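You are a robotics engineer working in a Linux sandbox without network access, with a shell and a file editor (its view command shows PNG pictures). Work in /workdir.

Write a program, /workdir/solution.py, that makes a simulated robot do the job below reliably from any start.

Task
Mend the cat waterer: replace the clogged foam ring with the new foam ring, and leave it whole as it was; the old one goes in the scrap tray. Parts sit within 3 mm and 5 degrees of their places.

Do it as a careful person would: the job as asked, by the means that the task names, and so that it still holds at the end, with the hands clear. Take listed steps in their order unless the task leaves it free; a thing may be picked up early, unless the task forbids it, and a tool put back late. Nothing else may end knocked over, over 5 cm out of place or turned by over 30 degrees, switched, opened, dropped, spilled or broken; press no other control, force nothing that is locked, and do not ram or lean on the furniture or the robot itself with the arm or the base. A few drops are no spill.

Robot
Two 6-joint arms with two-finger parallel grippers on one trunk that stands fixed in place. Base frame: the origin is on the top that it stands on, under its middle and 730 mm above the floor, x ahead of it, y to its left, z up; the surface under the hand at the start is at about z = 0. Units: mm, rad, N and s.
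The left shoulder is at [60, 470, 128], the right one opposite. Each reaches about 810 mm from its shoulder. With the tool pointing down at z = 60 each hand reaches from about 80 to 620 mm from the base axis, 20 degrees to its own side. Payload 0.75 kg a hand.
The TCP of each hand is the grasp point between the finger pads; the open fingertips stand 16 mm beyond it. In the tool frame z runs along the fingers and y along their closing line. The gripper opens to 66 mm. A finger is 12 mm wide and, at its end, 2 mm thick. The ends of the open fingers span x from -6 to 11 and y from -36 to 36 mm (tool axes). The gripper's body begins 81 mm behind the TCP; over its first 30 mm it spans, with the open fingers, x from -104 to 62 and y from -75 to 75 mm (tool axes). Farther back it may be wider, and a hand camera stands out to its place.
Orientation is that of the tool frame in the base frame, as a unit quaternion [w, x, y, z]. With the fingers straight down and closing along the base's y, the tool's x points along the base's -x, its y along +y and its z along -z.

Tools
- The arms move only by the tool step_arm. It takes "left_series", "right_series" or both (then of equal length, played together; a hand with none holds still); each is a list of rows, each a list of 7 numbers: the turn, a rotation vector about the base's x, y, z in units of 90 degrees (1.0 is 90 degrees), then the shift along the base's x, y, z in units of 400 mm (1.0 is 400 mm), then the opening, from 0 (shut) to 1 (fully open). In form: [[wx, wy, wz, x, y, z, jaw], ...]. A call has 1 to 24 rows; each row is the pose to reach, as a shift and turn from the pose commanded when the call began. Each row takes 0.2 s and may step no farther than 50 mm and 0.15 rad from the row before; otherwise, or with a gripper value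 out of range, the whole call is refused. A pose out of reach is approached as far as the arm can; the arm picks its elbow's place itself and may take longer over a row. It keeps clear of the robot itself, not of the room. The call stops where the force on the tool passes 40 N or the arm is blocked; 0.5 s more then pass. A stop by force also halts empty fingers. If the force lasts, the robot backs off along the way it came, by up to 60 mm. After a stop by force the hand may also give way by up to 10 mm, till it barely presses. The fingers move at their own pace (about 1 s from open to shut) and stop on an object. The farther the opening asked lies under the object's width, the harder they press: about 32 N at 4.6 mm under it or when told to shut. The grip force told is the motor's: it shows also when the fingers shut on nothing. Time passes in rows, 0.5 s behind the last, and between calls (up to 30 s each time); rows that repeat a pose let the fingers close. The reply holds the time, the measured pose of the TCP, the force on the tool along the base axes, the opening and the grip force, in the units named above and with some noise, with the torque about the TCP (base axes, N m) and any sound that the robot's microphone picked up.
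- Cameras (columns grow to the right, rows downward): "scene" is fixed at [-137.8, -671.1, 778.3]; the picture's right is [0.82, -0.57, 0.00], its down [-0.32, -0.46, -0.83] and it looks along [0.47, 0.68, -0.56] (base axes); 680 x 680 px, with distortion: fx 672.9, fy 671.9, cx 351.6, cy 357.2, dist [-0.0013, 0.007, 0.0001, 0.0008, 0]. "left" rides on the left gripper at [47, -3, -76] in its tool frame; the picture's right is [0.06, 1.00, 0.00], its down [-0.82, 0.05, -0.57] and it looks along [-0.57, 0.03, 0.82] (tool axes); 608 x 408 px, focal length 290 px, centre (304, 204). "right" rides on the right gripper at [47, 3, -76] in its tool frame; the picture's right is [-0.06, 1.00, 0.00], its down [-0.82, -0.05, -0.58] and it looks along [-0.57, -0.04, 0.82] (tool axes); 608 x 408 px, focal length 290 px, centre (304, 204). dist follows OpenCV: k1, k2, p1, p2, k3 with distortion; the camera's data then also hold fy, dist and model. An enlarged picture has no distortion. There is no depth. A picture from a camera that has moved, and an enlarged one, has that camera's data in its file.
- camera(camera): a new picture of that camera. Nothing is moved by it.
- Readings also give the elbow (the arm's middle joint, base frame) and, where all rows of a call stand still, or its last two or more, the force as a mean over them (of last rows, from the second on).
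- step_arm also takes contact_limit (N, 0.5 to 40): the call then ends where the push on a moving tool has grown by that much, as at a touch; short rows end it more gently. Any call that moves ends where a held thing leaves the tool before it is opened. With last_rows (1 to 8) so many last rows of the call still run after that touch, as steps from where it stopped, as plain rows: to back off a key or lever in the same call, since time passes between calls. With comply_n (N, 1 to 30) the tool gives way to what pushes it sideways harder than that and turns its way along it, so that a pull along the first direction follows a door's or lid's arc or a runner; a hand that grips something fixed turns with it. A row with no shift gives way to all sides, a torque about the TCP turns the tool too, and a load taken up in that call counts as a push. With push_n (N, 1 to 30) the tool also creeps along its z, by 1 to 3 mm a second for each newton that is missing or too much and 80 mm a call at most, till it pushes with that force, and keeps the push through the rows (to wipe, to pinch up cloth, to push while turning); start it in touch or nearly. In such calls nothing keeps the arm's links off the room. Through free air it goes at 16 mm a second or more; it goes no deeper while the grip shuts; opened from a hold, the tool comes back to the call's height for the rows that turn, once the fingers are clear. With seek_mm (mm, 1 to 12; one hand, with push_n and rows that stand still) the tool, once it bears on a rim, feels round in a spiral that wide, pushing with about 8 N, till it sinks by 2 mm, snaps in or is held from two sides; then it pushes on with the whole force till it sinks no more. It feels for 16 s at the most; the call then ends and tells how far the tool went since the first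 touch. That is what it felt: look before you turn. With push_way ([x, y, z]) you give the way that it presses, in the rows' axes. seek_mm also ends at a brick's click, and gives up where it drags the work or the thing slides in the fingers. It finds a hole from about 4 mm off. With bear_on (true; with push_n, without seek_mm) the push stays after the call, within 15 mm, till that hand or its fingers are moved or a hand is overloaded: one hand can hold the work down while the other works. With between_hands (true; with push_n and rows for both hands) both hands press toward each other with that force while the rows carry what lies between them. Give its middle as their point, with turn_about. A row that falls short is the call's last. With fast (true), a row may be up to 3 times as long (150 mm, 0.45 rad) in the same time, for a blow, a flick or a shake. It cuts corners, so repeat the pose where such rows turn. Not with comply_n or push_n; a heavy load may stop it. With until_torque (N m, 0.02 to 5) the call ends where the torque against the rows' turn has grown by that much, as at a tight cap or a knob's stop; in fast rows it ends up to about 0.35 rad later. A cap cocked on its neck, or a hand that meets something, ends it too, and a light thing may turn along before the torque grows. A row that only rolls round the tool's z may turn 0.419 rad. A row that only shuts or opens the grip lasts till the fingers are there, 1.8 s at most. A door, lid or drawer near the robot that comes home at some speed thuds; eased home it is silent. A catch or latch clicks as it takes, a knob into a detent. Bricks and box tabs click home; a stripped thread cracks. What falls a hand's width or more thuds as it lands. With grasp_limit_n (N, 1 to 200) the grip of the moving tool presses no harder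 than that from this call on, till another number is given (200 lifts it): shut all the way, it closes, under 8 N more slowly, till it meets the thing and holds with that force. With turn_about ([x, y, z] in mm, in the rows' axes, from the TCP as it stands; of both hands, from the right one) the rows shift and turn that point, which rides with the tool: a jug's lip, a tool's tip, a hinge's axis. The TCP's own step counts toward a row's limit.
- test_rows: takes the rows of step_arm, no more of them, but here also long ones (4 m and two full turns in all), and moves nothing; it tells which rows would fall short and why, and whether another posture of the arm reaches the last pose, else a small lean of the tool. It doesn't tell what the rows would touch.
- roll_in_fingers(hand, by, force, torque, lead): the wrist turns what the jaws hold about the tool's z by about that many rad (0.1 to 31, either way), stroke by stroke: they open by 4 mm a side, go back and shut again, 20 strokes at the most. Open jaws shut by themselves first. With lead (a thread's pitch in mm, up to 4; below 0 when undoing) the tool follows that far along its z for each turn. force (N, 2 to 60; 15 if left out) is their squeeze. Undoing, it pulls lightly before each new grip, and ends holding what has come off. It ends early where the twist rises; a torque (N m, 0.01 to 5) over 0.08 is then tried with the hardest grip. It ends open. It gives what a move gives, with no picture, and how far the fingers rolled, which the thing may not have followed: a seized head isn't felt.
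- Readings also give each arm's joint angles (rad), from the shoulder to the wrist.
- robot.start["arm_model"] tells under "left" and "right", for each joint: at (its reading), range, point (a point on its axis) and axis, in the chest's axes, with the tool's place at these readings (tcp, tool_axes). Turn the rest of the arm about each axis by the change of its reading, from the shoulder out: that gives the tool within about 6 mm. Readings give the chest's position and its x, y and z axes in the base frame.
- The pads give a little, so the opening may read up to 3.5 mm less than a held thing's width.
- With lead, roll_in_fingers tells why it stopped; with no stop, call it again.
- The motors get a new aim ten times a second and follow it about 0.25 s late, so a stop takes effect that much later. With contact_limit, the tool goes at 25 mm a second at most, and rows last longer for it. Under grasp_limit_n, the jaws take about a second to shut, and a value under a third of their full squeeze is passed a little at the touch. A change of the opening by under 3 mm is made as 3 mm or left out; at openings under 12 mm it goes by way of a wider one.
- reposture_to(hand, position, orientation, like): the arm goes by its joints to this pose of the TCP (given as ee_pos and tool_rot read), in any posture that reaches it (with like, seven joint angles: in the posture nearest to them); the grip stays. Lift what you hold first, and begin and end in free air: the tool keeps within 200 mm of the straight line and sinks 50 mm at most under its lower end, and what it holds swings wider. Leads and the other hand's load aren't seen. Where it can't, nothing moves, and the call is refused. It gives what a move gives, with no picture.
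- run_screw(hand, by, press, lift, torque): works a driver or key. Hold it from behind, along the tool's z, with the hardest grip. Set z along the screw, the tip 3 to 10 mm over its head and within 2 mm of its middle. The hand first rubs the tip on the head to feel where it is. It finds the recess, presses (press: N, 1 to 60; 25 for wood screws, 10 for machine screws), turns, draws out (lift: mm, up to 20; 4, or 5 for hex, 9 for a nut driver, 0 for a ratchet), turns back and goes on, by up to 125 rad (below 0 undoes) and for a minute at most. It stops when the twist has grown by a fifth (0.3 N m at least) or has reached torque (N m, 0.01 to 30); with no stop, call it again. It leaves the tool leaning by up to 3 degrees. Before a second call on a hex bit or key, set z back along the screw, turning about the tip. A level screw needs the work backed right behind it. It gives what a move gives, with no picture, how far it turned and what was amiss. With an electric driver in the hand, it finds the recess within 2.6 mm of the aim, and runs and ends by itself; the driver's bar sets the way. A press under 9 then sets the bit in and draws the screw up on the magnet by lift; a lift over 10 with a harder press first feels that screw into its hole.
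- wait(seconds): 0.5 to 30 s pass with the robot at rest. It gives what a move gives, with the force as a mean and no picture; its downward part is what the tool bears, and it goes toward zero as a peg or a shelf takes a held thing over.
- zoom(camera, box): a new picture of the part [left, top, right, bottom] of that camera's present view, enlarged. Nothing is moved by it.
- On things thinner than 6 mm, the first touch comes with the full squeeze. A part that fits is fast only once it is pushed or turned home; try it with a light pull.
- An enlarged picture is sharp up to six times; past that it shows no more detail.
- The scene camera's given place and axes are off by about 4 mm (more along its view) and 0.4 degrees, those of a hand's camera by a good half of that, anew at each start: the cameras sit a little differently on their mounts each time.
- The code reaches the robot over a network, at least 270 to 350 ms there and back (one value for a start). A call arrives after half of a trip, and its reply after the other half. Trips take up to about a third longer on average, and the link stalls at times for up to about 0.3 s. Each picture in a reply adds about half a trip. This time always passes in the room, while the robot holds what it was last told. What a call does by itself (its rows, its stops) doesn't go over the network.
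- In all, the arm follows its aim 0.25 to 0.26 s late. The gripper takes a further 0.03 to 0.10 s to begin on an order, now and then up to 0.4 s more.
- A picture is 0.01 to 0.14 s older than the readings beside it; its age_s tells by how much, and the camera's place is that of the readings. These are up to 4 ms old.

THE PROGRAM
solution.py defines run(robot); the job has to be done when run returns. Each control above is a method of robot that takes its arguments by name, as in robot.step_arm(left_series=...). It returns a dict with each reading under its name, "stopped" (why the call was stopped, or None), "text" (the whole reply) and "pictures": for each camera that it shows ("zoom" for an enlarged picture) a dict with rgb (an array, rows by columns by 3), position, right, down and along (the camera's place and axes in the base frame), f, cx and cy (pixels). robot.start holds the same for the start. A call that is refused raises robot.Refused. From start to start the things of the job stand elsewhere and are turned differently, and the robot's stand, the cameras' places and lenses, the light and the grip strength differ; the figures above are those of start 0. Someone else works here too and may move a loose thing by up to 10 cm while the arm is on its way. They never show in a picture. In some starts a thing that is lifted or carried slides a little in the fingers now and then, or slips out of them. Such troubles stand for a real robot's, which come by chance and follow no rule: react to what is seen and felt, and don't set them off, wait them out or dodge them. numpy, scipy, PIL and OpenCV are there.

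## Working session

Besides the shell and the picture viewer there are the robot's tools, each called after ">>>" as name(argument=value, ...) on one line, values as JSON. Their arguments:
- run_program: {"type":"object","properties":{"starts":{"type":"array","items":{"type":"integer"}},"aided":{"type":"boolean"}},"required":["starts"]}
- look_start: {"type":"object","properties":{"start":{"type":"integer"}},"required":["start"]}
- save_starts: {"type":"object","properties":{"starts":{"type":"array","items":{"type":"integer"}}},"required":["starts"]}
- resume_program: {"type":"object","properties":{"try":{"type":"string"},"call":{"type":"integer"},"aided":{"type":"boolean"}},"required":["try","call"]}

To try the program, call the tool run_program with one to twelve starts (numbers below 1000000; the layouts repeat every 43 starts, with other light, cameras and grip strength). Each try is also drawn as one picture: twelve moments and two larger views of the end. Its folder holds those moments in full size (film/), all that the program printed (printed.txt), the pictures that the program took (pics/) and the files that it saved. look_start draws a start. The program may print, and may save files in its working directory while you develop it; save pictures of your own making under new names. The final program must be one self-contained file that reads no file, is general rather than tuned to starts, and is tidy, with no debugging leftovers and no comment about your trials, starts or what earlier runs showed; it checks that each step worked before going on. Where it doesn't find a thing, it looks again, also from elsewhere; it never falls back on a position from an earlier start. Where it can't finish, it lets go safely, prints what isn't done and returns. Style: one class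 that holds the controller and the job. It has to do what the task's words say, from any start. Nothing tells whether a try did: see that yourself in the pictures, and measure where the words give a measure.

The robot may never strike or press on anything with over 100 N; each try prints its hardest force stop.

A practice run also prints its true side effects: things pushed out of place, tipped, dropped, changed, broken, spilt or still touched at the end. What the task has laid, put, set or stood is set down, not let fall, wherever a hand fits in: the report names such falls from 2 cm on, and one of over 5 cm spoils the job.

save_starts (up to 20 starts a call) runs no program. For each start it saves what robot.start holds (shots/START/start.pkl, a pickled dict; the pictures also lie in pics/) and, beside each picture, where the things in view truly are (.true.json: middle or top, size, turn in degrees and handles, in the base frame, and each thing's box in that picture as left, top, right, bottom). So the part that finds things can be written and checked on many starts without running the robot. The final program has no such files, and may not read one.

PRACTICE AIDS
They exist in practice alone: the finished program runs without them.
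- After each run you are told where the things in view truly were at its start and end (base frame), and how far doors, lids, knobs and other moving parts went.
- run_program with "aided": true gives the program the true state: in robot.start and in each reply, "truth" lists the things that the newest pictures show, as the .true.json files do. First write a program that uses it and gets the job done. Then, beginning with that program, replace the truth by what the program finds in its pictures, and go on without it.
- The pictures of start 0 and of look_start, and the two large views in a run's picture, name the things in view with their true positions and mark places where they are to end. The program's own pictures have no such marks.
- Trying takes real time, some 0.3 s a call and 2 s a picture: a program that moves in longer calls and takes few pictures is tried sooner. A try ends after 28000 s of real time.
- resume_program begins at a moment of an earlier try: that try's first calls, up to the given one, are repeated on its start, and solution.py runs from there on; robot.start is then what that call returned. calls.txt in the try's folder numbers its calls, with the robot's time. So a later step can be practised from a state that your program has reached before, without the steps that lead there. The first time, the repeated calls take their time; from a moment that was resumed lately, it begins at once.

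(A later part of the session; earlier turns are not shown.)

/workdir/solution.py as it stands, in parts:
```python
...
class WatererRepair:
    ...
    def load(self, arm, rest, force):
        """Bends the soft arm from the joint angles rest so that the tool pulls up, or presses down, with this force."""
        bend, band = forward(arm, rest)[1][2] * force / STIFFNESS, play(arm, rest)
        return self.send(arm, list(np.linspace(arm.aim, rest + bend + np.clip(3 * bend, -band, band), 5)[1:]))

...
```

>>> run_program(starts=[161,162,163,164,165,166,167,168,169,170,171,172])

```text
start 161: the program ran to its end; ended at 747 s after 355 calls; force stops 0; side effects: none; picture: runs/084_start161/film.png
truly, at the start (base frame, mm): new foam ring middle [279.0, -27.0, 25.0], turned -173.0 degrees; filter tray middle [360.0, 150.0, 77.0], turned -90.0 degrees; carbon filter middle [360.0, 150.0, 77.0], turned -90.0 degrees; steel top middle [360.0, 150.0, 91.0], turned -90.0 degrees; riser tube middle [360.0, 150.0, 90.0], turned -90.0 degrees; flower spout middle [360.0, 150.0, 131.0], turned -90.0 degrees; scrap top [310.0, 420.0, 13.0], turned -90.0 degrees; red shorts middle [304.0, -429.0, 34.0], its own corners (two of the hem, then the upper outer ends) [[258.0, -419.0, 1.0], [267.0, -548.0, 1.0], [371.0, -547.0, 5.0], [397.0, -399.0, 2.0]], the middle of its top edge [324.0, -505.0, 1.0], 18% lying open; scrap tray middle [310.0, 420.0, 22.0], turned -90.0 degrees; waterer basin middle [360.0, 150.0, 44.0], turned -90.0 degrees; grey project board middle [360.0, 150.0, 5.0], turned -90.0 degrees; address label middle [240.0, 660.0, 77.0], turned -90.0 degrees; label feeder middle [266.0, 660.0, 40.0], turned -90.0 degrees; cat waterer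 leaflet middle [657.0, 150.0, 133.0], turned -90.0 degrees
truly, at the end (base frame, mm): filter tray middle [360.0, 150.0, 77.0], turned -90.0 degrees; carbon filter middle [360.0, 150.0, 77.0], turned -90.0 degrees; steel top middle [359.0, 151.0, 91.0], turned -90.0 degrees; flower spout middle [360.0, 150.0, 131.0], turned -90.0 degrees; clogged foam ring middle [311.0, 419.0, 29.0], turned -92.0 degrees; scrap top [310.0, 420.0, 13.0], turned -90.0 degrees; red shorts middle [304.0, -429.0, 34.0], its own corners (two of the hem, then the upper outer ends) [[258.0, -419.0, 1.0], [267.0, -548.0, 1.0], [371.0, -547.0, 5.0], [397.0, -399.0, 2.0]], the middle of its top edge [324.0, -505.0, 1.0], 18% lying open; scrap tray middle [310.0, 420.0, 22.0], turned -90.0 degrees; waterer basin middle [360.0, 150.0, 44.0], turned -90.0 degrees; grey project board middle [360.0, 150.0, 5.0], turned -90.0 degrees; address label middle [240.0, 660.0, 77.0], turned -90.0 degrees; label feeder middle [266.0, 660.0, 40.0], turned -90.0 degrees; cat waterer leaflet middle [657.0, 150.0, 133.0], turned -90.0 degrees
truly, parts that move: small brown carton back top flap turns from 90 (shut) to 0 (open) degrees: 0 at the start, 0 to 0 on the way, 0 at the end; small brown carton back wall turns from 90 (shut) to 0 (open) degrees: 178 at the start, 178 to 178 on the way, 178 at the end
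The filter tray slipped from the fingers.
The steel top is no longer where it was.
The waterer is mended.

start 162: the program ran to its end; ended at 707 s after 316 calls; force stops 0; side effects: none; picture: runs/084_start162/film.png
truly, at the start (base frame, mm): new foam ring middle [261.0, -115.0, 25.0], turned 109.0 degrees; filter tray middle [360.0, 150.0, 77.0], turned -90.0 degrees; steel top middle [360.0, 150.0, 91.0], turned -90.0 degrees; flower spout middle [360.0, 150.0, 131.0], turned -90.0 degrees; scrap top [310.0, 420.0, 13.0], turned -90.0 degrees; scrap tray middle [310.0, 420.0, 22.0], turned -90.0 degrees; red shorts middle [304.0, -429.0, 34.0], its own corners (two of the hem, then the upper outer ends) [[258.0, -419.0, 1.0], [267.0, -548.0, 1.0], [371.0, -547.0, 5.0], [397.0, -399.0, 2.0]], the middle of its top edge [324.0, -505.0, 1.0], 18% lying open; waterer basin middle [360.0, 150.0, 44.0], turned -90.0 degrees; address label middle [240.0, 660.0, 77.0], turned -90.0 degrees; label feeder middle [266.0, 660.0, 40.0], turned -90.0 degrees; grey project board middle [360.0, 150.0, 5.0], turned -90.0 degrees; cat waterer leaflet middle [657.0, 150.0, 133.0], turned -90.0 degrees; toy fish middle [97.0, 615.0, 13.0], turned -5.0 degrees
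truly, at the end (base frame, mm): filter tray middle [360.0, 151.0, 77.0], turned -90.0 degrees; carbon filter middle [359.0, 151.0, 77.0], turned -90.0 degrees; steel top middle [360.0, 151.0, 91.0], turned -90.0 degrees; flower spout middle [360.0, 151.0, 131.0], turned -90.0 degrees; clogged foam ring middle [313.0, 418.0, 29.0], turned -98.0 degrees; scrap top [310.0, 420.0, 13.0], turned -90.0 degrees; scrap tray middle [310.0, 420.0, 22.0], turned -90.0 degrees; red shorts middle [304.0, -429.0, 34.0], its own corners (two of the hem, then the upper outer ends) [[258.0, -419.0, 1.0], [267.0, -548.0, 1.0], [371.0, -547.0, 5.0], [397.0, -399.0, 2.0]], the middle of its top edge [324.0, -505.0, 1.0], 18% lying open; waterer basin middle [360.0, 151.0, 44.0], turned -91.0 degrees; address label middle [240.0, 660.0, 77.0], turned -90.0 degrees; label feeder middle [266.0, 660.0, 40.0], turned -90.0 degrees; grey project board middle [360.0, 150.0, 5.0], turned -90.0 degrees; cat waterer leaflet middle [657.0, 150.0, 133.0], turned -90.0 degrees; toy fish middle [97.0, 615.0, 13.0], turned -5.0 degrees
truly, parts that move: small brown carton back top flap turns from 90 (shut) to 0 (open) degrees: 0 at the start, 0 to 0 on the way, 0 at the end; small brown carton back wall turns from 90 (shut) to 0 (open) degrees: 178 at the start, 178 to 178 on the way, 178 at the end
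The new foam ring slipped from the fingers.
The waterer is mended.

start 163: the program ran to its end; ended at 666 s after 303 calls; force stops 0; side effects: none; picture: runs/084_start163/film.png
truly, at the start (base frame, mm): new foam ring middle [250.0, -52.0, 25.0], turned 59.0 degrees; filter tray middle [360.0, 150.0, 77.0], turned -90.0 degrees; carbon filter middle [360.0, 150.0, 77.0], turned -90.0 degrees; steel top middle [360.0, 150.0, 91.0], turned -90.0 degrees; riser tube middle [360.0, 150.0, 90.0], turned -90.0 degrees; flower spout middle [360.0, 150.0, 131.0], turned -90.0 degrees; scrap top [310.0, 420.0, 13.0], turned -90.0 degrees; red shorts middle [304.0, -429.0, 34.0], its own corners (two of the hem, then the upper outer ends) [[258.0, -419.0, 1.0], [267.0, -548.0, 1.0], [371.0, -547.0, 5.0], [397.0, -399.0, 2.0]], the middle of its top edge [324.0, -505.0, 1.0], 18% lying open; scrap tray middle [310.0, 420.0, 22.0], turned -90.0 degrees; waterer basin middle [360.0, 150.0, 44.0], turned -90.0 degrees; grey project board middle [360.0, 150.0, 5.0], turned -90.0 degrees; address label middle [240.0, 660.0, 77.0], turned -90.0 degrees; label feeder middle [266.0, 660.0, 40.0], turned -90.0 degrees
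truly, at the end (base frame, mm): filter tray middle [359.0, 151.0, 77.0], turned -90.0 degrees; carbon filter middle [360.0, 151.0, 77.0], turned -90.0 degrees; steel top middle [360.0, 151.0, 91.0], turned -90.0 degrees; flower spout middle [359.0, 151.0, 131.0], turned -90.0 degrees; clogged foam ring middle [311.0, 421.0, 29.0], turned -90.0 degrees; scrap top [310.0, 420.0, 13.0], turned -90.0 degrees; red shorts middle [304.0, -429.0, 34.0], its own corners (two of the hem, then the upper outer ends) [[258.0, -419.0, 1.0], [267.0, -548.0, 1.0], [371.0, -547.0, 5.0], [397.0, -399.0, 2.0]], the middle of its top edge [324.0, -505.0, 1.0], 18% lying open; scrap tray middle [310.0, 420.0, 22.0], turned -90.0 degrees; waterer basin middle [359.0, 151.0, 44.0], turned -90.0 degrees; grey project board middle [360.0, 150.0, 5.0], turned -90.0 degrees; address label middle [240.0, 660.0, 77.0], turned -90.0 degrees; label feeder middle [266.0, 660.0, 40.0], turned -90.0 degrees
truly, parts that move: small brown carton right top flap turns from 90 (shut) to 0 (open) degrees: -0 at the start, -0 to -0 on the way, -0 at the end; small brown carton back top flap turns from 90 (shut) to 0 (open) degrees: 0 at the start, 0 to 0 on the way, 0 at the end; small brown carton right wall turns from 90 (shut) to 0 (open) degrees: 2 at the start, 2 to 2 on the way, 2 at the end
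The waterer is mended.

start 164: the program ran to its end; ended at 681 s after 323 calls; force stops 0; side effects: none; picture: runs/084_start164/film.png
truly, at the start (base frame, mm): new foam ring middle [249.0, -135.0, 25.0], turned -17.0 degrees; filter tray middle [360.0, 150.0, 77.0], turned -90.0 degrees; carbon filter middle [360.0, 150.0, 77.0], turned -90.0 degrees; steel top middle [360.0, 150.0, 91.0], turned -90.0 degrees; riser tube middle [360.0, 150.0, 90.0], turned -90.0 degrees; flower spout middle [360.0, 150.0, 131.0], turned -90.0 degrees; scrap top [310.0, 420.0, 13.0], turned -90.0 degrees; scrap tray middle [310.0, 420.0, 22.0], turned -90.0 degrees; red shorts middle [304.0, -429.0, 34.0], its own corners (two of the hem, then the upper outer ends) [[258.0, -419.0, 1.0], [267.0, -548.0, 1.0], [371.0, -547.0, 5.0], [397.0, -399.0, 2.0]], the middle of its top edge [324.0, -505.0, 1.0], 18% lying open; waterer basin middle [360.0, 150.0, 44.0], turned -90.0 degrees; grey project board middle [360.0, 150.0, 5.0], turned -90.0 degrees; address label middle [240.0, 660.0, 77.0], turned -90.0 degrees; label feeder middle [266.0, 660.0, 40.0], turned -90.0 degrees; cat waterer leaflet middle [657.0, 150.0, 133.0], turned -90.0 degrees
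truly, at the end (base frame, mm): filter tray middle [360.0, 150.0, 77.0], turned -90.0 degrees; carbon filter middle [360.0, 150.0, 77.0], turned -90.0 degrees; steel top middle [360.0, 151.0, 91.0], turned -90.0 degrees; flower spout middle [360.0, 150.0, 131.0], turned -90.0 degrees; clogged foam ring middle [312.0, 420.0, 29.0], turned -99.0 degrees; scrap top [310.0, 420.0, 13.0], turned -90.0 degrees; red shorts middle [304.0, -429.0, 34.0], its own corners (two of the hem, then the upper outer ends) [[258.0, -419.0, 1.0], [267.0, -548.0, 1.0], [371.0, -547.0, 5.0], [397.0, -399.0, 2.0]], the middle of its top edge [324.0, -505.0, 1.0], 18% lying open; scrap tray middle [310.0, 420.0, 22.0], turned -90.0 degrees; waterer basin middle [360.0, 150.0, 44.0], turned -90.0 degrees; grey project board middle [360.0, 150.0, 5.0], turned -90.0 degrees; address label middle [240.0, 660.0, 77.0], turned -90.0 degrees; label feeder middle [266.0, 660.0, 40.0], turned -90.0 degrees; cat waterer leaflet middle [657.0, 150.0, 133.0], turned -90.0 degrees
The clogged foam ring slipped from the fingers.
The waterer is mended.

start 165: the program ran to its end; ended at 653 s after 313 calls; force stops 0; side effects: none; picture: runs/084_start165/film.png
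truly, at the start (base frame, mm): new foam ring middle [236.0, -106.0, 25.0], turned -122.0 degrees; filter tray middle [360.0, 150.0, 77.0], turned -90.0 degrees; carbon filter middle [360.0, 150.0, 77.0], turned -90.0 degrees; steel top middle [360.0, 150.0, 91.0], turned -90.0 degrees; riser tube middle [360.0, 150.0, 90.0], turned -90.0 degrees; flower spout middle [360.0, 150.0, 131.0], turned -90.0 degrees; scrap top [310.0, 420.0, 13.0], turned -90.0 degrees; red shorts middle [304.0, -429.0, 34.0], its own corners (two of the hem, then the upper outer ends) [[258.0, -419.0, 1.0], [267.0, -548.0, 1.0], [371.0, -547.0, 5.0], [397.0, -399.0, 2.0]], the middle of its top edge [324.0, -505.0, 1.0], 18% lying open; scrap tray middle [310.0, 420.0, 22.0], turned -90.0 degrees; waterer basin middle [360.0, 150.0, 44.0], turned -90.0 degrees; grey project board middle [360.0, 150.0, 5.0], turned -90.0 degrees; address label middle [240.0, 660.0, 77.0], turned -90.0 degrees
truly, at the end (base frame, mm): filter tray middle [360.0, 151.0, 77.0], turned -90.0 degrees; carbon filter middle [360.0, 151.0, 77.0], turned -90.0 degrees; steel top middle [361.0, 150.0, 91.0], turned -90.0 degrees; flower spout middle [360.0, 150.0, 131.0], turned -90.0 degrees; clogged foam ring middle [311.0, 420.0, 29.0], turned -92.0 degrees; scrap top [310.0, 420.0, 13.0], turned -90.0 degrees; red shorts middle [304.0, -429.0, 34.0], its own corners (two of the hem, then the upper outer ends) [[258.0, -419.0, 1.0], [267.0, -548.0, 1.0], [371.0, -547.0, 5.0], [397.0, -399.0, 2.0]], the middle of its top edge [324.0, -505.0, 1.0], 18% lying open; waterer basin middle [360.0, 150.0, 44.0], turned -90.0 degrees; scrap tray middle [310.0, 420.0, 22.0], turned -90.0 degrees; grey project board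 middle [360.0, 150.0, 5.0], turned -90.0 degrees; address label middle [240.0, 660.0, 77.0], turned -90.0 degrees
The waterer is mended.

start 166: the program ran to its end; ended at 740 s after 340 calls; force stops 0; side effects: none; picture: runs/084_start166/film.png
truly, at the start (base frame, mm): new foam ring middle [224.0, -85.0, 25.0], turned 117.0 degrees; filter tray middle [360.0, 200.0, 77.0], turned -90.0 degrees; carbon filter middle [360.0, 200.0, 77.0], turned -90.0 degrees; steel top middle [360.0, 200.0, 91.0], turned -90.0 degrees; riser tube middle [360.0, 200.0, 90.0], turned -90.0 degrees; flower spout middle [360.0, 200.0, 131.0], turned -90.0 degrees; scrap top [310.0, 470.0, 13.0], turned -90.0 degrees; scrap tray middle [310.0, 470.0, 22.0], turned -90.0 degrees; red shorts middle [304.0, -379.0, 34.0], its own corners (two of the hem, then the upper outer ends) [[258.0, -369.0, 1.0], [267.0, -498.0, 1.0], [371.0, -497.0, 5.0], [397.0, -349.0, 2.0]], the middle of its top edge [324.0, -455.0, 1.0], 18% lying open; address label middle [240.0, 710.0, 77.0], turned -90.0 degrees; label feeder middle [266.0, 710.0, 40.0], turned -90.0 degrees; waterer basin middle [360.0, 200.0, 44.0], turned -90.0 degrees; grey project board middle [360.0, 200.0, 5.0], turned -90.0 degrees; toy fish middle [97.0, 665.0, 13.0], turned -5.0 degrees
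truly, at the end (base frame, mm): filter tray middle [360.0, 199.0, 77.0], turned -90.0 degrees; carbon filter middle [361.0, 199.0, 77.0], turned -90.0 degrees; steel top middle [361.0, 199.0, 91.0], turned -90.0 degrees; riser tube middle [360.0, 200.0, 90.0], turned -98.0 degrees; flower spout middle [360.0, 200.0, 131.0], turned -90.0 degrees; clogged foam ring middle [311.0, 468.0, 29.0], turned -91.0 degrees; scrap top [310.0, 470.0, 13.0], turned -90.0 degrees; scrap tray middle [310.0, 470.0, 22.0], turned -90.0 degrees; red shorts middle [304.0, -379.0, 34.0], its own corners (two of the hem, then the upper outer ends) [[258.0, -369.0, 1.0], [267.0, -498.0, 1.0], [371.0, -497.0, 5.0], [397.0, -349.0, 2.0]], the middle of its top edge [324.0, -455.0, 1.0], 18% lying open; address label middle [240.0, 710.0, 77.0], turned -90.0 degrees; label feeder middle [266.0, 710.0, 40.0], turned -90.0 degrees; waterer basin middle [360.0, 200.0, 44.0], turned -90.0 degrees; grey project board middle [360.0, 200.0, 5.0], turned -90.0 degrees; toy fish middle [97.0, 665.0, 13.0], turned -5.0 degrees
The new foam ring is no longer where it was.
The waterer is mended.

start 167: the program ran to its end; ended at 656 s after 304 calls; force stops 0; side effects: none; picture: runs/084_start167/film.png
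truly, at the start (base frame, mm): new foam ring middle [224.0, -37.0, 25.0], turned 133.0 degrees; filter tray middle [360.0, 150.0, 77.0], turned -90.0 degrees; steel top middle [360.0, 150.0, 91.0], turned -90.0 degrees; flower spout middle [360.0, 150.0, 131.0], turned -90.0 degrees; scrap top [310.0, 420.0, 13.0], turned -90.0 degrees; scrap tray middle [310.0, 420.0, 22.0], turned -90.0 degrees; red shorts middle [304.0, -429.0, 34.0], its own corners (two of the hem, then the upper outer ends) [[258.0, -419.0, 1.0], [267.0, -548.0, 1.0], [371.0, -547.0, 5.0], [397.0, -399.0, 2.0]], the middle of its top edge [324.0, -505.0, 1.0], 18% lying open; address label middle [240.0, 660.0, 77.0], turned -90.0 degrees; label feeder middle [266.0, 660.0, 40.0], turned -90.0 degrees; waterer basin middle [360.0, 150.0, 44.0], turned -90.0 degrees; grey project board middle [360.0, 150.0, 5.0], turned -90.0 degrees; toy fish middle [97.0, 615.0, 13.0], turned -5.0 degrees; cat waterer leaflet middle [657.0, 150.0, 133.0], turned -90.0 degrees
truly, at the end (base frame, mm): filter tray middle [361.0, 150.0, 77.0], turned -89.0 degrees; carbon filter middle [361.0, 151.0, 77.0], turned -89.0 degrees; steel top middle [361.0, 150.0, 91.0], turned -90.0 degrees; flower spout middle [360.0, 150.0, 131.0], turned -90.0 degrees; clogged foam ring middle [312.0, 421.0, 29.0], turned -90.0 degrees; scrap top [310.0, 420.0, 13.0], turned -90.0 degrees; scrap tray middle [310.0, 420.0, 22.0], turned -90.0 degrees; red shorts middle [304.0, -429.0, 34.0], its own corners (two of the hem, then the upper outer ends) [[258.0, -419.0, 1.0], [267.0, -548.0, 1.0], [371.0, -547.0, 5.0], [397.0, -399.0, 2.0]], the middle of its top edge [324.0, -505.0, 1.0], 18% lying open; address label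 middle [240.0, 660.0, 77.0], turned -90.0 degrees; waterer basin middle [360.0, 150.0, 44.0], turned -90.0 degrees; label feeder middle [266.0, 660.0, 40.0], turned -90.0 degrees; grey project board middle [360.0, 150.0, 5.0], turned -90.0 degrees; toy fish middle [97.0, 615.0, 13.0], turned -5.0 degrees; cat waterer leaflet middle [657.0, 150.0, 133.0], turned -90.0 degrees
truly, parts that move: small brown carton back top flap turns from 90 (shut) to 0 (open) degrees: 0 at the start, 0 to 0 on the way, 0 at the end; small brown carton back wall turns from 90 (shut) to 0 (open) degrees: 178 at the start, 178 to 178 on the way, 178 at the end
The new foam ring is no longer where it was.
The waterer is mended.

start 168: the program ran to its end; ended at 661 s after 323 calls; force stops 0; side effects: none; picture: runs/084_start168/film.png
truly, at the start (base frame, mm): new foam ring middle [286.0, -26.0, 25.0], turned 176.0 degrees; filter tray middle [360.0, 150.0, 77.0], turned -90.0 degrees; carbon filter middle [360.0, 150.0, 77.0], turned -90.0 degrees; steel top middle [360.0, 150.0, 91.0], turned -90.0 degrees; riser tube middle [360.0, 150.0, 90.0], turned -90.0 degrees; flower spout middle [360.0, 150.0, 131.0], turned -90.0 degrees; scrap top [310.0, 420.0, 13.0], turned -90.0 degrees; scrap tray middle [310.0, 420.0, 22.0], turned -90.0 degrees; red shorts middle [304.0, -429.0, 34.0], its own corners (two of the hem, then the upper outer ends) [[258.0, -419.0, 1.0], [267.0, -548.0, 1.0], [371.0, -547.0, 5.0], [397.0, -399.0, 2.0]], the middle of its top edge [324.0, -505.0, 1.0], 18% lying open; address label middle [240.0, 660.0, 77.0], turned -90.0 degrees; label feeder middle [266.0, 660.0, 40.0], turned -90.0 degrees; waterer basin middle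 [360.0, 150.0, 44.0], turned -90.0 degrees; toy fish middle [97.0, 615.0, 13.0], turned -5.0 degrees; grey project board middle [360.0, 150.0, 5.0], turned -90.0 degrees; treat box middle [98.0, 705.0, 18.0], turned -87.0 degrees
truly, at the end (base frame, mm): filter tray middle [361.0, 150.0, 77.0], turned -90.0 degrees; carbon filter middle [361.0, 150.0, 77.0], turned -90.0 degrees; steel top middle [361.0, 151.0, 91.0], turned -90.0 degrees; flower spout middle [360.0, 150.0, 131.0], turned -90.0 degrees; clogged foam ring middle [311.0, 421.0, 29.0], turned -91.0 degrees; scrap top [310.0, 420.0, 13.0], turned -90.0 degrees; scrap tray middle [310.0, 420.0, 22.0], turned -90.0 degrees; red shorts middle [304.0, -429.0, 34.0], its own corners (two of the hem, then the upper outer ends) [[258.0, -419.0, 1.0], [267.0, -548.0, 1.0], [371.0, -547.0, 5.0], [397.0, -399.0, 2.0]], the middle of its top edge [324.0, -505.0, 1.0], 18% lying open; address label middle [240.0, 660.0, 77.0], turned -90.0 degrees; label feeder middle [266.0, 660.0, 40.0], turned -90.0 degrees; waterer basin middle [360.0, 150.0, 44.0], turned -91.0 degrees; grey project board middle [360.0, 150.0, 5.0], turned -90.0 degrees; toy fish middle [97.0, 615.0, 13.0], turned -5.0 degrees
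The waterer is mended.

start 169: the program ran to its end; ended at 647 s after 307 calls; force stops 0; side effects: none; picture: runs/084_start169/film.png
truly, at the start (base frame, mm): new foam ring middle [255.0, 15.0, 25.0], turned 154.0 degrees; filter tray middle [360.0, 150.0, 77.0], turned -90.0 degrees; carbon filter middle [360.0, 150.0, 77.0], turned -90.0 degrees; steel top middle [360.0, 150.0, 91.0], turned -90.0 degrees; riser tube middle [360.0, 150.0, 90.0], turned -90.0 degrees; flower spout middle [360.0, 150.0, 131.0], turned -90.0 degrees; scrap top [310.0, 420.0, 13.0], turned -90.0 degrees; red shorts middle [304.0, -429.0, 34.0], its own corners (two of the hem, then the upper outer ends) [[258.0, -419.0, 1.0], [267.0, -548.0, 1.0], [371.0, -547.0, 5.0], [397.0, -399.0, 2.0]], the middle of its top edge [324.0, -505.0, 1.0], 18% lying open; scrap tray middle [310.0, 420.0, 22.0], turned -90.0 degrees; waterer basin middle [360.0, 150.0, 44.0], turned -90.0 degrees; grey project board middle [360.0, 150.0, 5.0], turned -90.0 degrees; address label middle [240.0, 660.0, 77.0], turned -90.0 degrees; label feeder middle [266.0, 660.0, 40.0], turned -90.0 degrees
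truly, at the end (base frame, mm): filter tray middle [360.0, 151.0, 77.0], turned -90.0 degrees; carbon filter middle [360.0, 151.0, 77.0], turned -90.0 degrees; steel top middle [360.0, 152.0, 91.0], turned -90.0 degrees; flower spout middle [360.0, 151.0, 131.0], turned -90.0 degrees; clogged foam ring middle [310.0, 421.0, 29.0], turned -91.0 degrees; scrap top [310.0, 420.0, 13.0], turned -90.0 degrees; red shorts middle [304.0, -429.0, 34.0], its own corners (two of the hem, then the upper outer ends) [[258.0, -419.0, 1.0], [267.0, -548.0, 1.0], [371.0, -547.0, 5.0], [397.0, -399.0, 2.0]], the middle of its top edge [324.0, -505.0, 1.0], 18% lying open; waterer basin middle [360.0, 151.0, 44.0], turned -90.0 degrees; scrap tray middle [310.0, 420.0, 22.0], turned -90.0 degrees; grey project board middle [360.0, 150.0, 5.0], turned -90.0 degrees; address label middle [240.0, 660.0, 77.0], turned -90.0 degrees
truly, parts that move: small brown carton back top flap turns from 90 (shut) to 0 (open) degrees: 0 at the start, 0 to 0 on the way, 0 at the end
The waterer is mended.

start 170: the program ran to its end; ended at 638 s after 300 calls; force stops 0; side effects: none; picture: runs/084_start170/film.png
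truly, at the start (base frame, mm): new foam ring middle [250.0, -82.0, 25.0], turned 126.0 degrees; filter tray middle [360.0, 150.0, 77.0], turned -90.0 degrees; carbon filter middle [360.0, 150.0, 77.0], turned -90.0 degrees; steel top middle [360.0, 150.0, 91.0], turned -90.0 degrees; riser tube middle [360.0, 150.0, 90.0], turned -90.0 degrees; flower spout middle [360.0, 150.0, 131.0], turned -90.0 degrees; scrap top [310.0, 420.0, 13.0], turned -90.0 degrees; scrap tray middle [310.0, 420.0, 22.0], turned -90.0 degrees; red shorts middle [304.0, -429.0, 34.0], its own corners (two of the hem, then the upper outer ends) [[258.0, -419.0, 1.0], [267.0, -548.0, 1.0], [371.0, -547.0, 5.0], [397.0, -399.0, 2.0]], the middle of its top edge [324.0, -505.0, 1.0], 18% lying open; waterer basin middle [360.0, 150.0, 44.0], turned -90.0 degrees; grey project board middle [360.0, 150.0, 5.0], turned -90.0 degrees; address label middle [240.0, 660.0, 77.0], turned -90.0 degrees; label feeder middle [266.0, 660.0, 40.0], turned -90.0 degrees; cat waterer leaflet middle [657.0, 150.0, 133.0], turned -90.0 degrees; toy fish middle [97.0, 615.0, 13.0], turned -5.0 degrees
truly, at the end (base frame, mm): filter tray middle [360.0, 151.0, 77.0], turned -90.0 degrees; carbon filter middle [360.0, 150.0, 77.0], turned -90.0 degrees; steel top middle [360.0, 151.0, 91.0], turned -90.0 degrees; riser tube middle [360.0, 150.0, 90.0], turned -93.0 degrees; flower spout middle [360.0, 150.0, 131.0], turned -90.0 degrees; clogged foam ring middle [310.0, 418.0, 29.0], turned -91.0 degrees; scrap top [310.0, 420.0, 13.0], turned -90.0 degrees; scrap tray middle [310.0, 420.0, 22.0], turned -90.0 degrees; red shorts middle [304.0, -429.0, 34.0], its own corners (two of the hem, then the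 upper outer ends) [[258.0, -419.0, 1.0], [267.0, -548.0, 1.0], [371.0, -547.0, 5.0], [397.0, -399.0, 2.0]], the middle of its top edge [324.0, -505.0, 1.0], 18% lying open; waterer basin middle [360.0, 150.0, 44.0], turned -90.0 degrees; grey project board middle [360.0, 150.0, 5.0], turned -90.0 degrees; address label middle [240.0, 660.0, 77.0], turned -90.0 degrees; label feeder middle [266.0, 660.0, 40.0], turned -90.0 degrees; cat waterer leaflet middle [657.0, 150.0, 133.0], turned -90.0 degrees
The waterer is mended.

start 171: the program ran to its end; ended at 698 s after 325 calls; force stops 0; side effects: none; picture: runs/084_start171/film.png
truly, at the start (base frame, mm): new foam ring middle [277.0, -59.0, 25.0], turned 25.0 degrees; filter tray middle [360.0, 150.0, 77.0], turned -90.0 degrees; carbon filter middle [360.0, 150.0, 77.0], turned -90.0 degrees; steel top middle [360.0, 150.0, 91.0], turned -90.0 degrees; riser tube middle [360.0, 150.0, 90.0], turned -90.0 degrees; flower spout middle [360.0, 150.0, 131.0], turned -90.0 degrees; scrap top [310.0, 420.0, 13.0], turned -90.0 degrees; red shorts middle [304.0, -429.0, 34.0], its own corners (two of the hem, then the upper outer ends) [[258.0, -419.0, 1.0], [267.0, -548.0, 1.0], [371.0, -547.0, 5.0], [397.0, -399.0, 2.0]], the middle of its top edge [324.0, -505.0, 1.0], 18% lying open; scrap tray middle [310.0, 420.0, 22.0], turned -90.0 degrees; address label middle [240.0, 660.0, 77.0], turned -90.0 degrees; label feeder middle [266.0, 660.0, 40.0], turned -90.0 degrees; waterer basin middle [360.0, 150.0, 44.0], turned -90.0 degrees; grey project board middle [360.0, 150.0, 5.0], turned -90.0 degrees; toy fish middle [97.0, 615.0, 13.0], turned -5.0 degrees
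truly, at the end (base frame, mm): filter tray middle [360.0, 149.0, 77.0], turned -90.0 degrees; carbon filter middle [359.0, 150.0, 77.0], turned -90.0 degrees; steel top middle [359.0, 149.0, 91.0], turned -90.0 degrees; flower spout middle [360.0, 150.0, 131.0], turned -90.0 degrees; clogged foam ring middle [312.0, 418.0, 29.0], turned -91.0 degrees; scrap top [310.0, 420.0, 13.0], turned -90.0 degrees; red shorts middle [304.0, -429.0, 34.0], its own corners (two of the hem, then the upper outer ends) [[258.0, -419.0, 1.0], [267.0, -548.0, 1.0], [371.0, -547.0, 5.0], [397.0, -399.0, 2.0]], the middle of its top edge [324.0, -505.0, 1.0], 18% lying open; scrap tray middle [310.0, 420.0, 22.0], turned -90.0 degrees; address label middle [240.0, 660.0, 77.0], turned -90.0 degrees; label feeder middle [266.0, 660.0, 40.0], turned -90.0 degrees; waterer basin middle [360.0, 150.0, 44.0], turned -90.0 degrees; grey project board middle [360.0, 150.0, 5.0], turned -90.0 degrees
The waterer is mended.

start 172: the program ran to its end; ended at 635 s after 304 calls; force stops 0; side effects: none; picture: runs/084_start172/film.png
truly, at the start (base frame, mm): new foam ring middle [234.0, -57.0, 25.0], turned 121.0 degrees; filter tray middle [360.0, 150.0, 77.0], turned -90.0 degrees; carbon filter middle [360.0, 150.0, 77.0], turned -90.0 degrees; steel top middle [360.0, 150.0, 91.0], turned -90.0 degrees; riser tube middle [360.0, 150.0, 90.0], turned -90.0 degrees; flower spout middle [360.0, 150.0, 131.0], turned -90.0 degrees; scrap top [310.0, 420.0, 13.0], turned -90.0 degrees; red shorts middle [304.0, -429.0, 34.0], its own corners (two of the hem, then the upper outer ends) [[258.0, -419.0, 1.0], [267.0, -548.0, 1.0], [371.0, -547.0, 5.0], [397.0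, -399.0, 2.0]], the middle of its top edge [324.0, -505.0, 1.0], 18% lying open; scrap tray middle [310.0, 420.0, 22.0], turned -90.0 degrees; waterer basin middle [360.0, 150.0, 44.0], turned -90.0 degrees; grey project board middle [360.0, 150.0, 5.0], turned -90.0 degrees; address label middle [240.0, 660.0, 77.0], turned -90.0 degrees
truly, at the end (base frame, mm): filter tray middle [360.0, 150.0, 77.0], turned -90.0 degrees; carbon filter middle [360.0, 150.0, 77.0], turned -90.0 degrees; steel top middle [360.0, 151.0, 91.0], turned -90.0 degrees; flower spout middle [359.0, 151.0, 131.0], turned -90.0 degrees; clogged foam ring middle [312.0, 419.0, 29.0], turned -93.0 degrees; scrap top [310.0, 420.0, 13.0], turned -90.0 degrees; red shorts middle [304.0, -429.0, 34.0], its own corners (two of the hem, then the upper outer ends) [[258.0, -419.0, 1.0], [267.0, -548.0, 1.0], [371.0, -547.0, 5.0], [397.0, -399.0, 2.0]], the middle of its top edge [324.0, -505.0, 1.0], 18% lying open; scrap tray middle [310.0, 420.0, 22.0], turned -90.0 degrees; waterer basin middle [359.0, 151.0, 44.0], turned -90.0 degrees; grey project board middle [360.0, 150.0, 5.0], turned -90.0 degrees; address label middle [240.0, 660.0, 77.0], turned -90.0 degrees
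The new foam ring is no longer where it was.
The waterer is mended.
```

```bash
cd /workdir && cp solution.py final_084.py && ls runs/084_start161/pics | wc -l && cat > v84.py <<'E'
import glob,json,cv2,numpy as np,sys
tiles=[]
for d in sorted(glob.glob(f'runs/{sys.argv[1]}_start*')):
    best=None
    for f in sorted(glob.glob(d+'/pics/*_left.png')):
        j=json.load(open(f[:-4]+'.json')); p=np.array(j['position'])
        im=cv2.imread(f); h=cv2.cvtColor(im,cv2.COLOR_BGR2HSV)
        m=(abs(h[...,0].astype(int)-106)<10)&(h[...,1]>110)&(h[...,2]>60)
        n=m[20:260,200:410].sum()
        if n>900 and abs(p[0]-275)<25 and (abs(p[1]-150)<15 or abs(p[1]-200)<15) and p[2]<235: best=(f,im,n)
    if best:
        t=best[1][0:300,154:454].copy(); cv2.putText(t,best[0].split('/')[1][4:]+' '+best[0].split('/')[-1][:3],(3,14),0,.5,(0,0,255),1); tiles.append(t)
    else: tiles.append(np.zeros((300,300,3),np.uint8))
while len(tiles)%4: tiles.append(np.zeros((300,300,3),np.uint8))
cv2.imwrite('o.png',np.vstack([np.hstack(tiles[i:i+4]) for i in range(0,len(tiles),4)]))
E
python3 v84.py 084
```

```text
158
```

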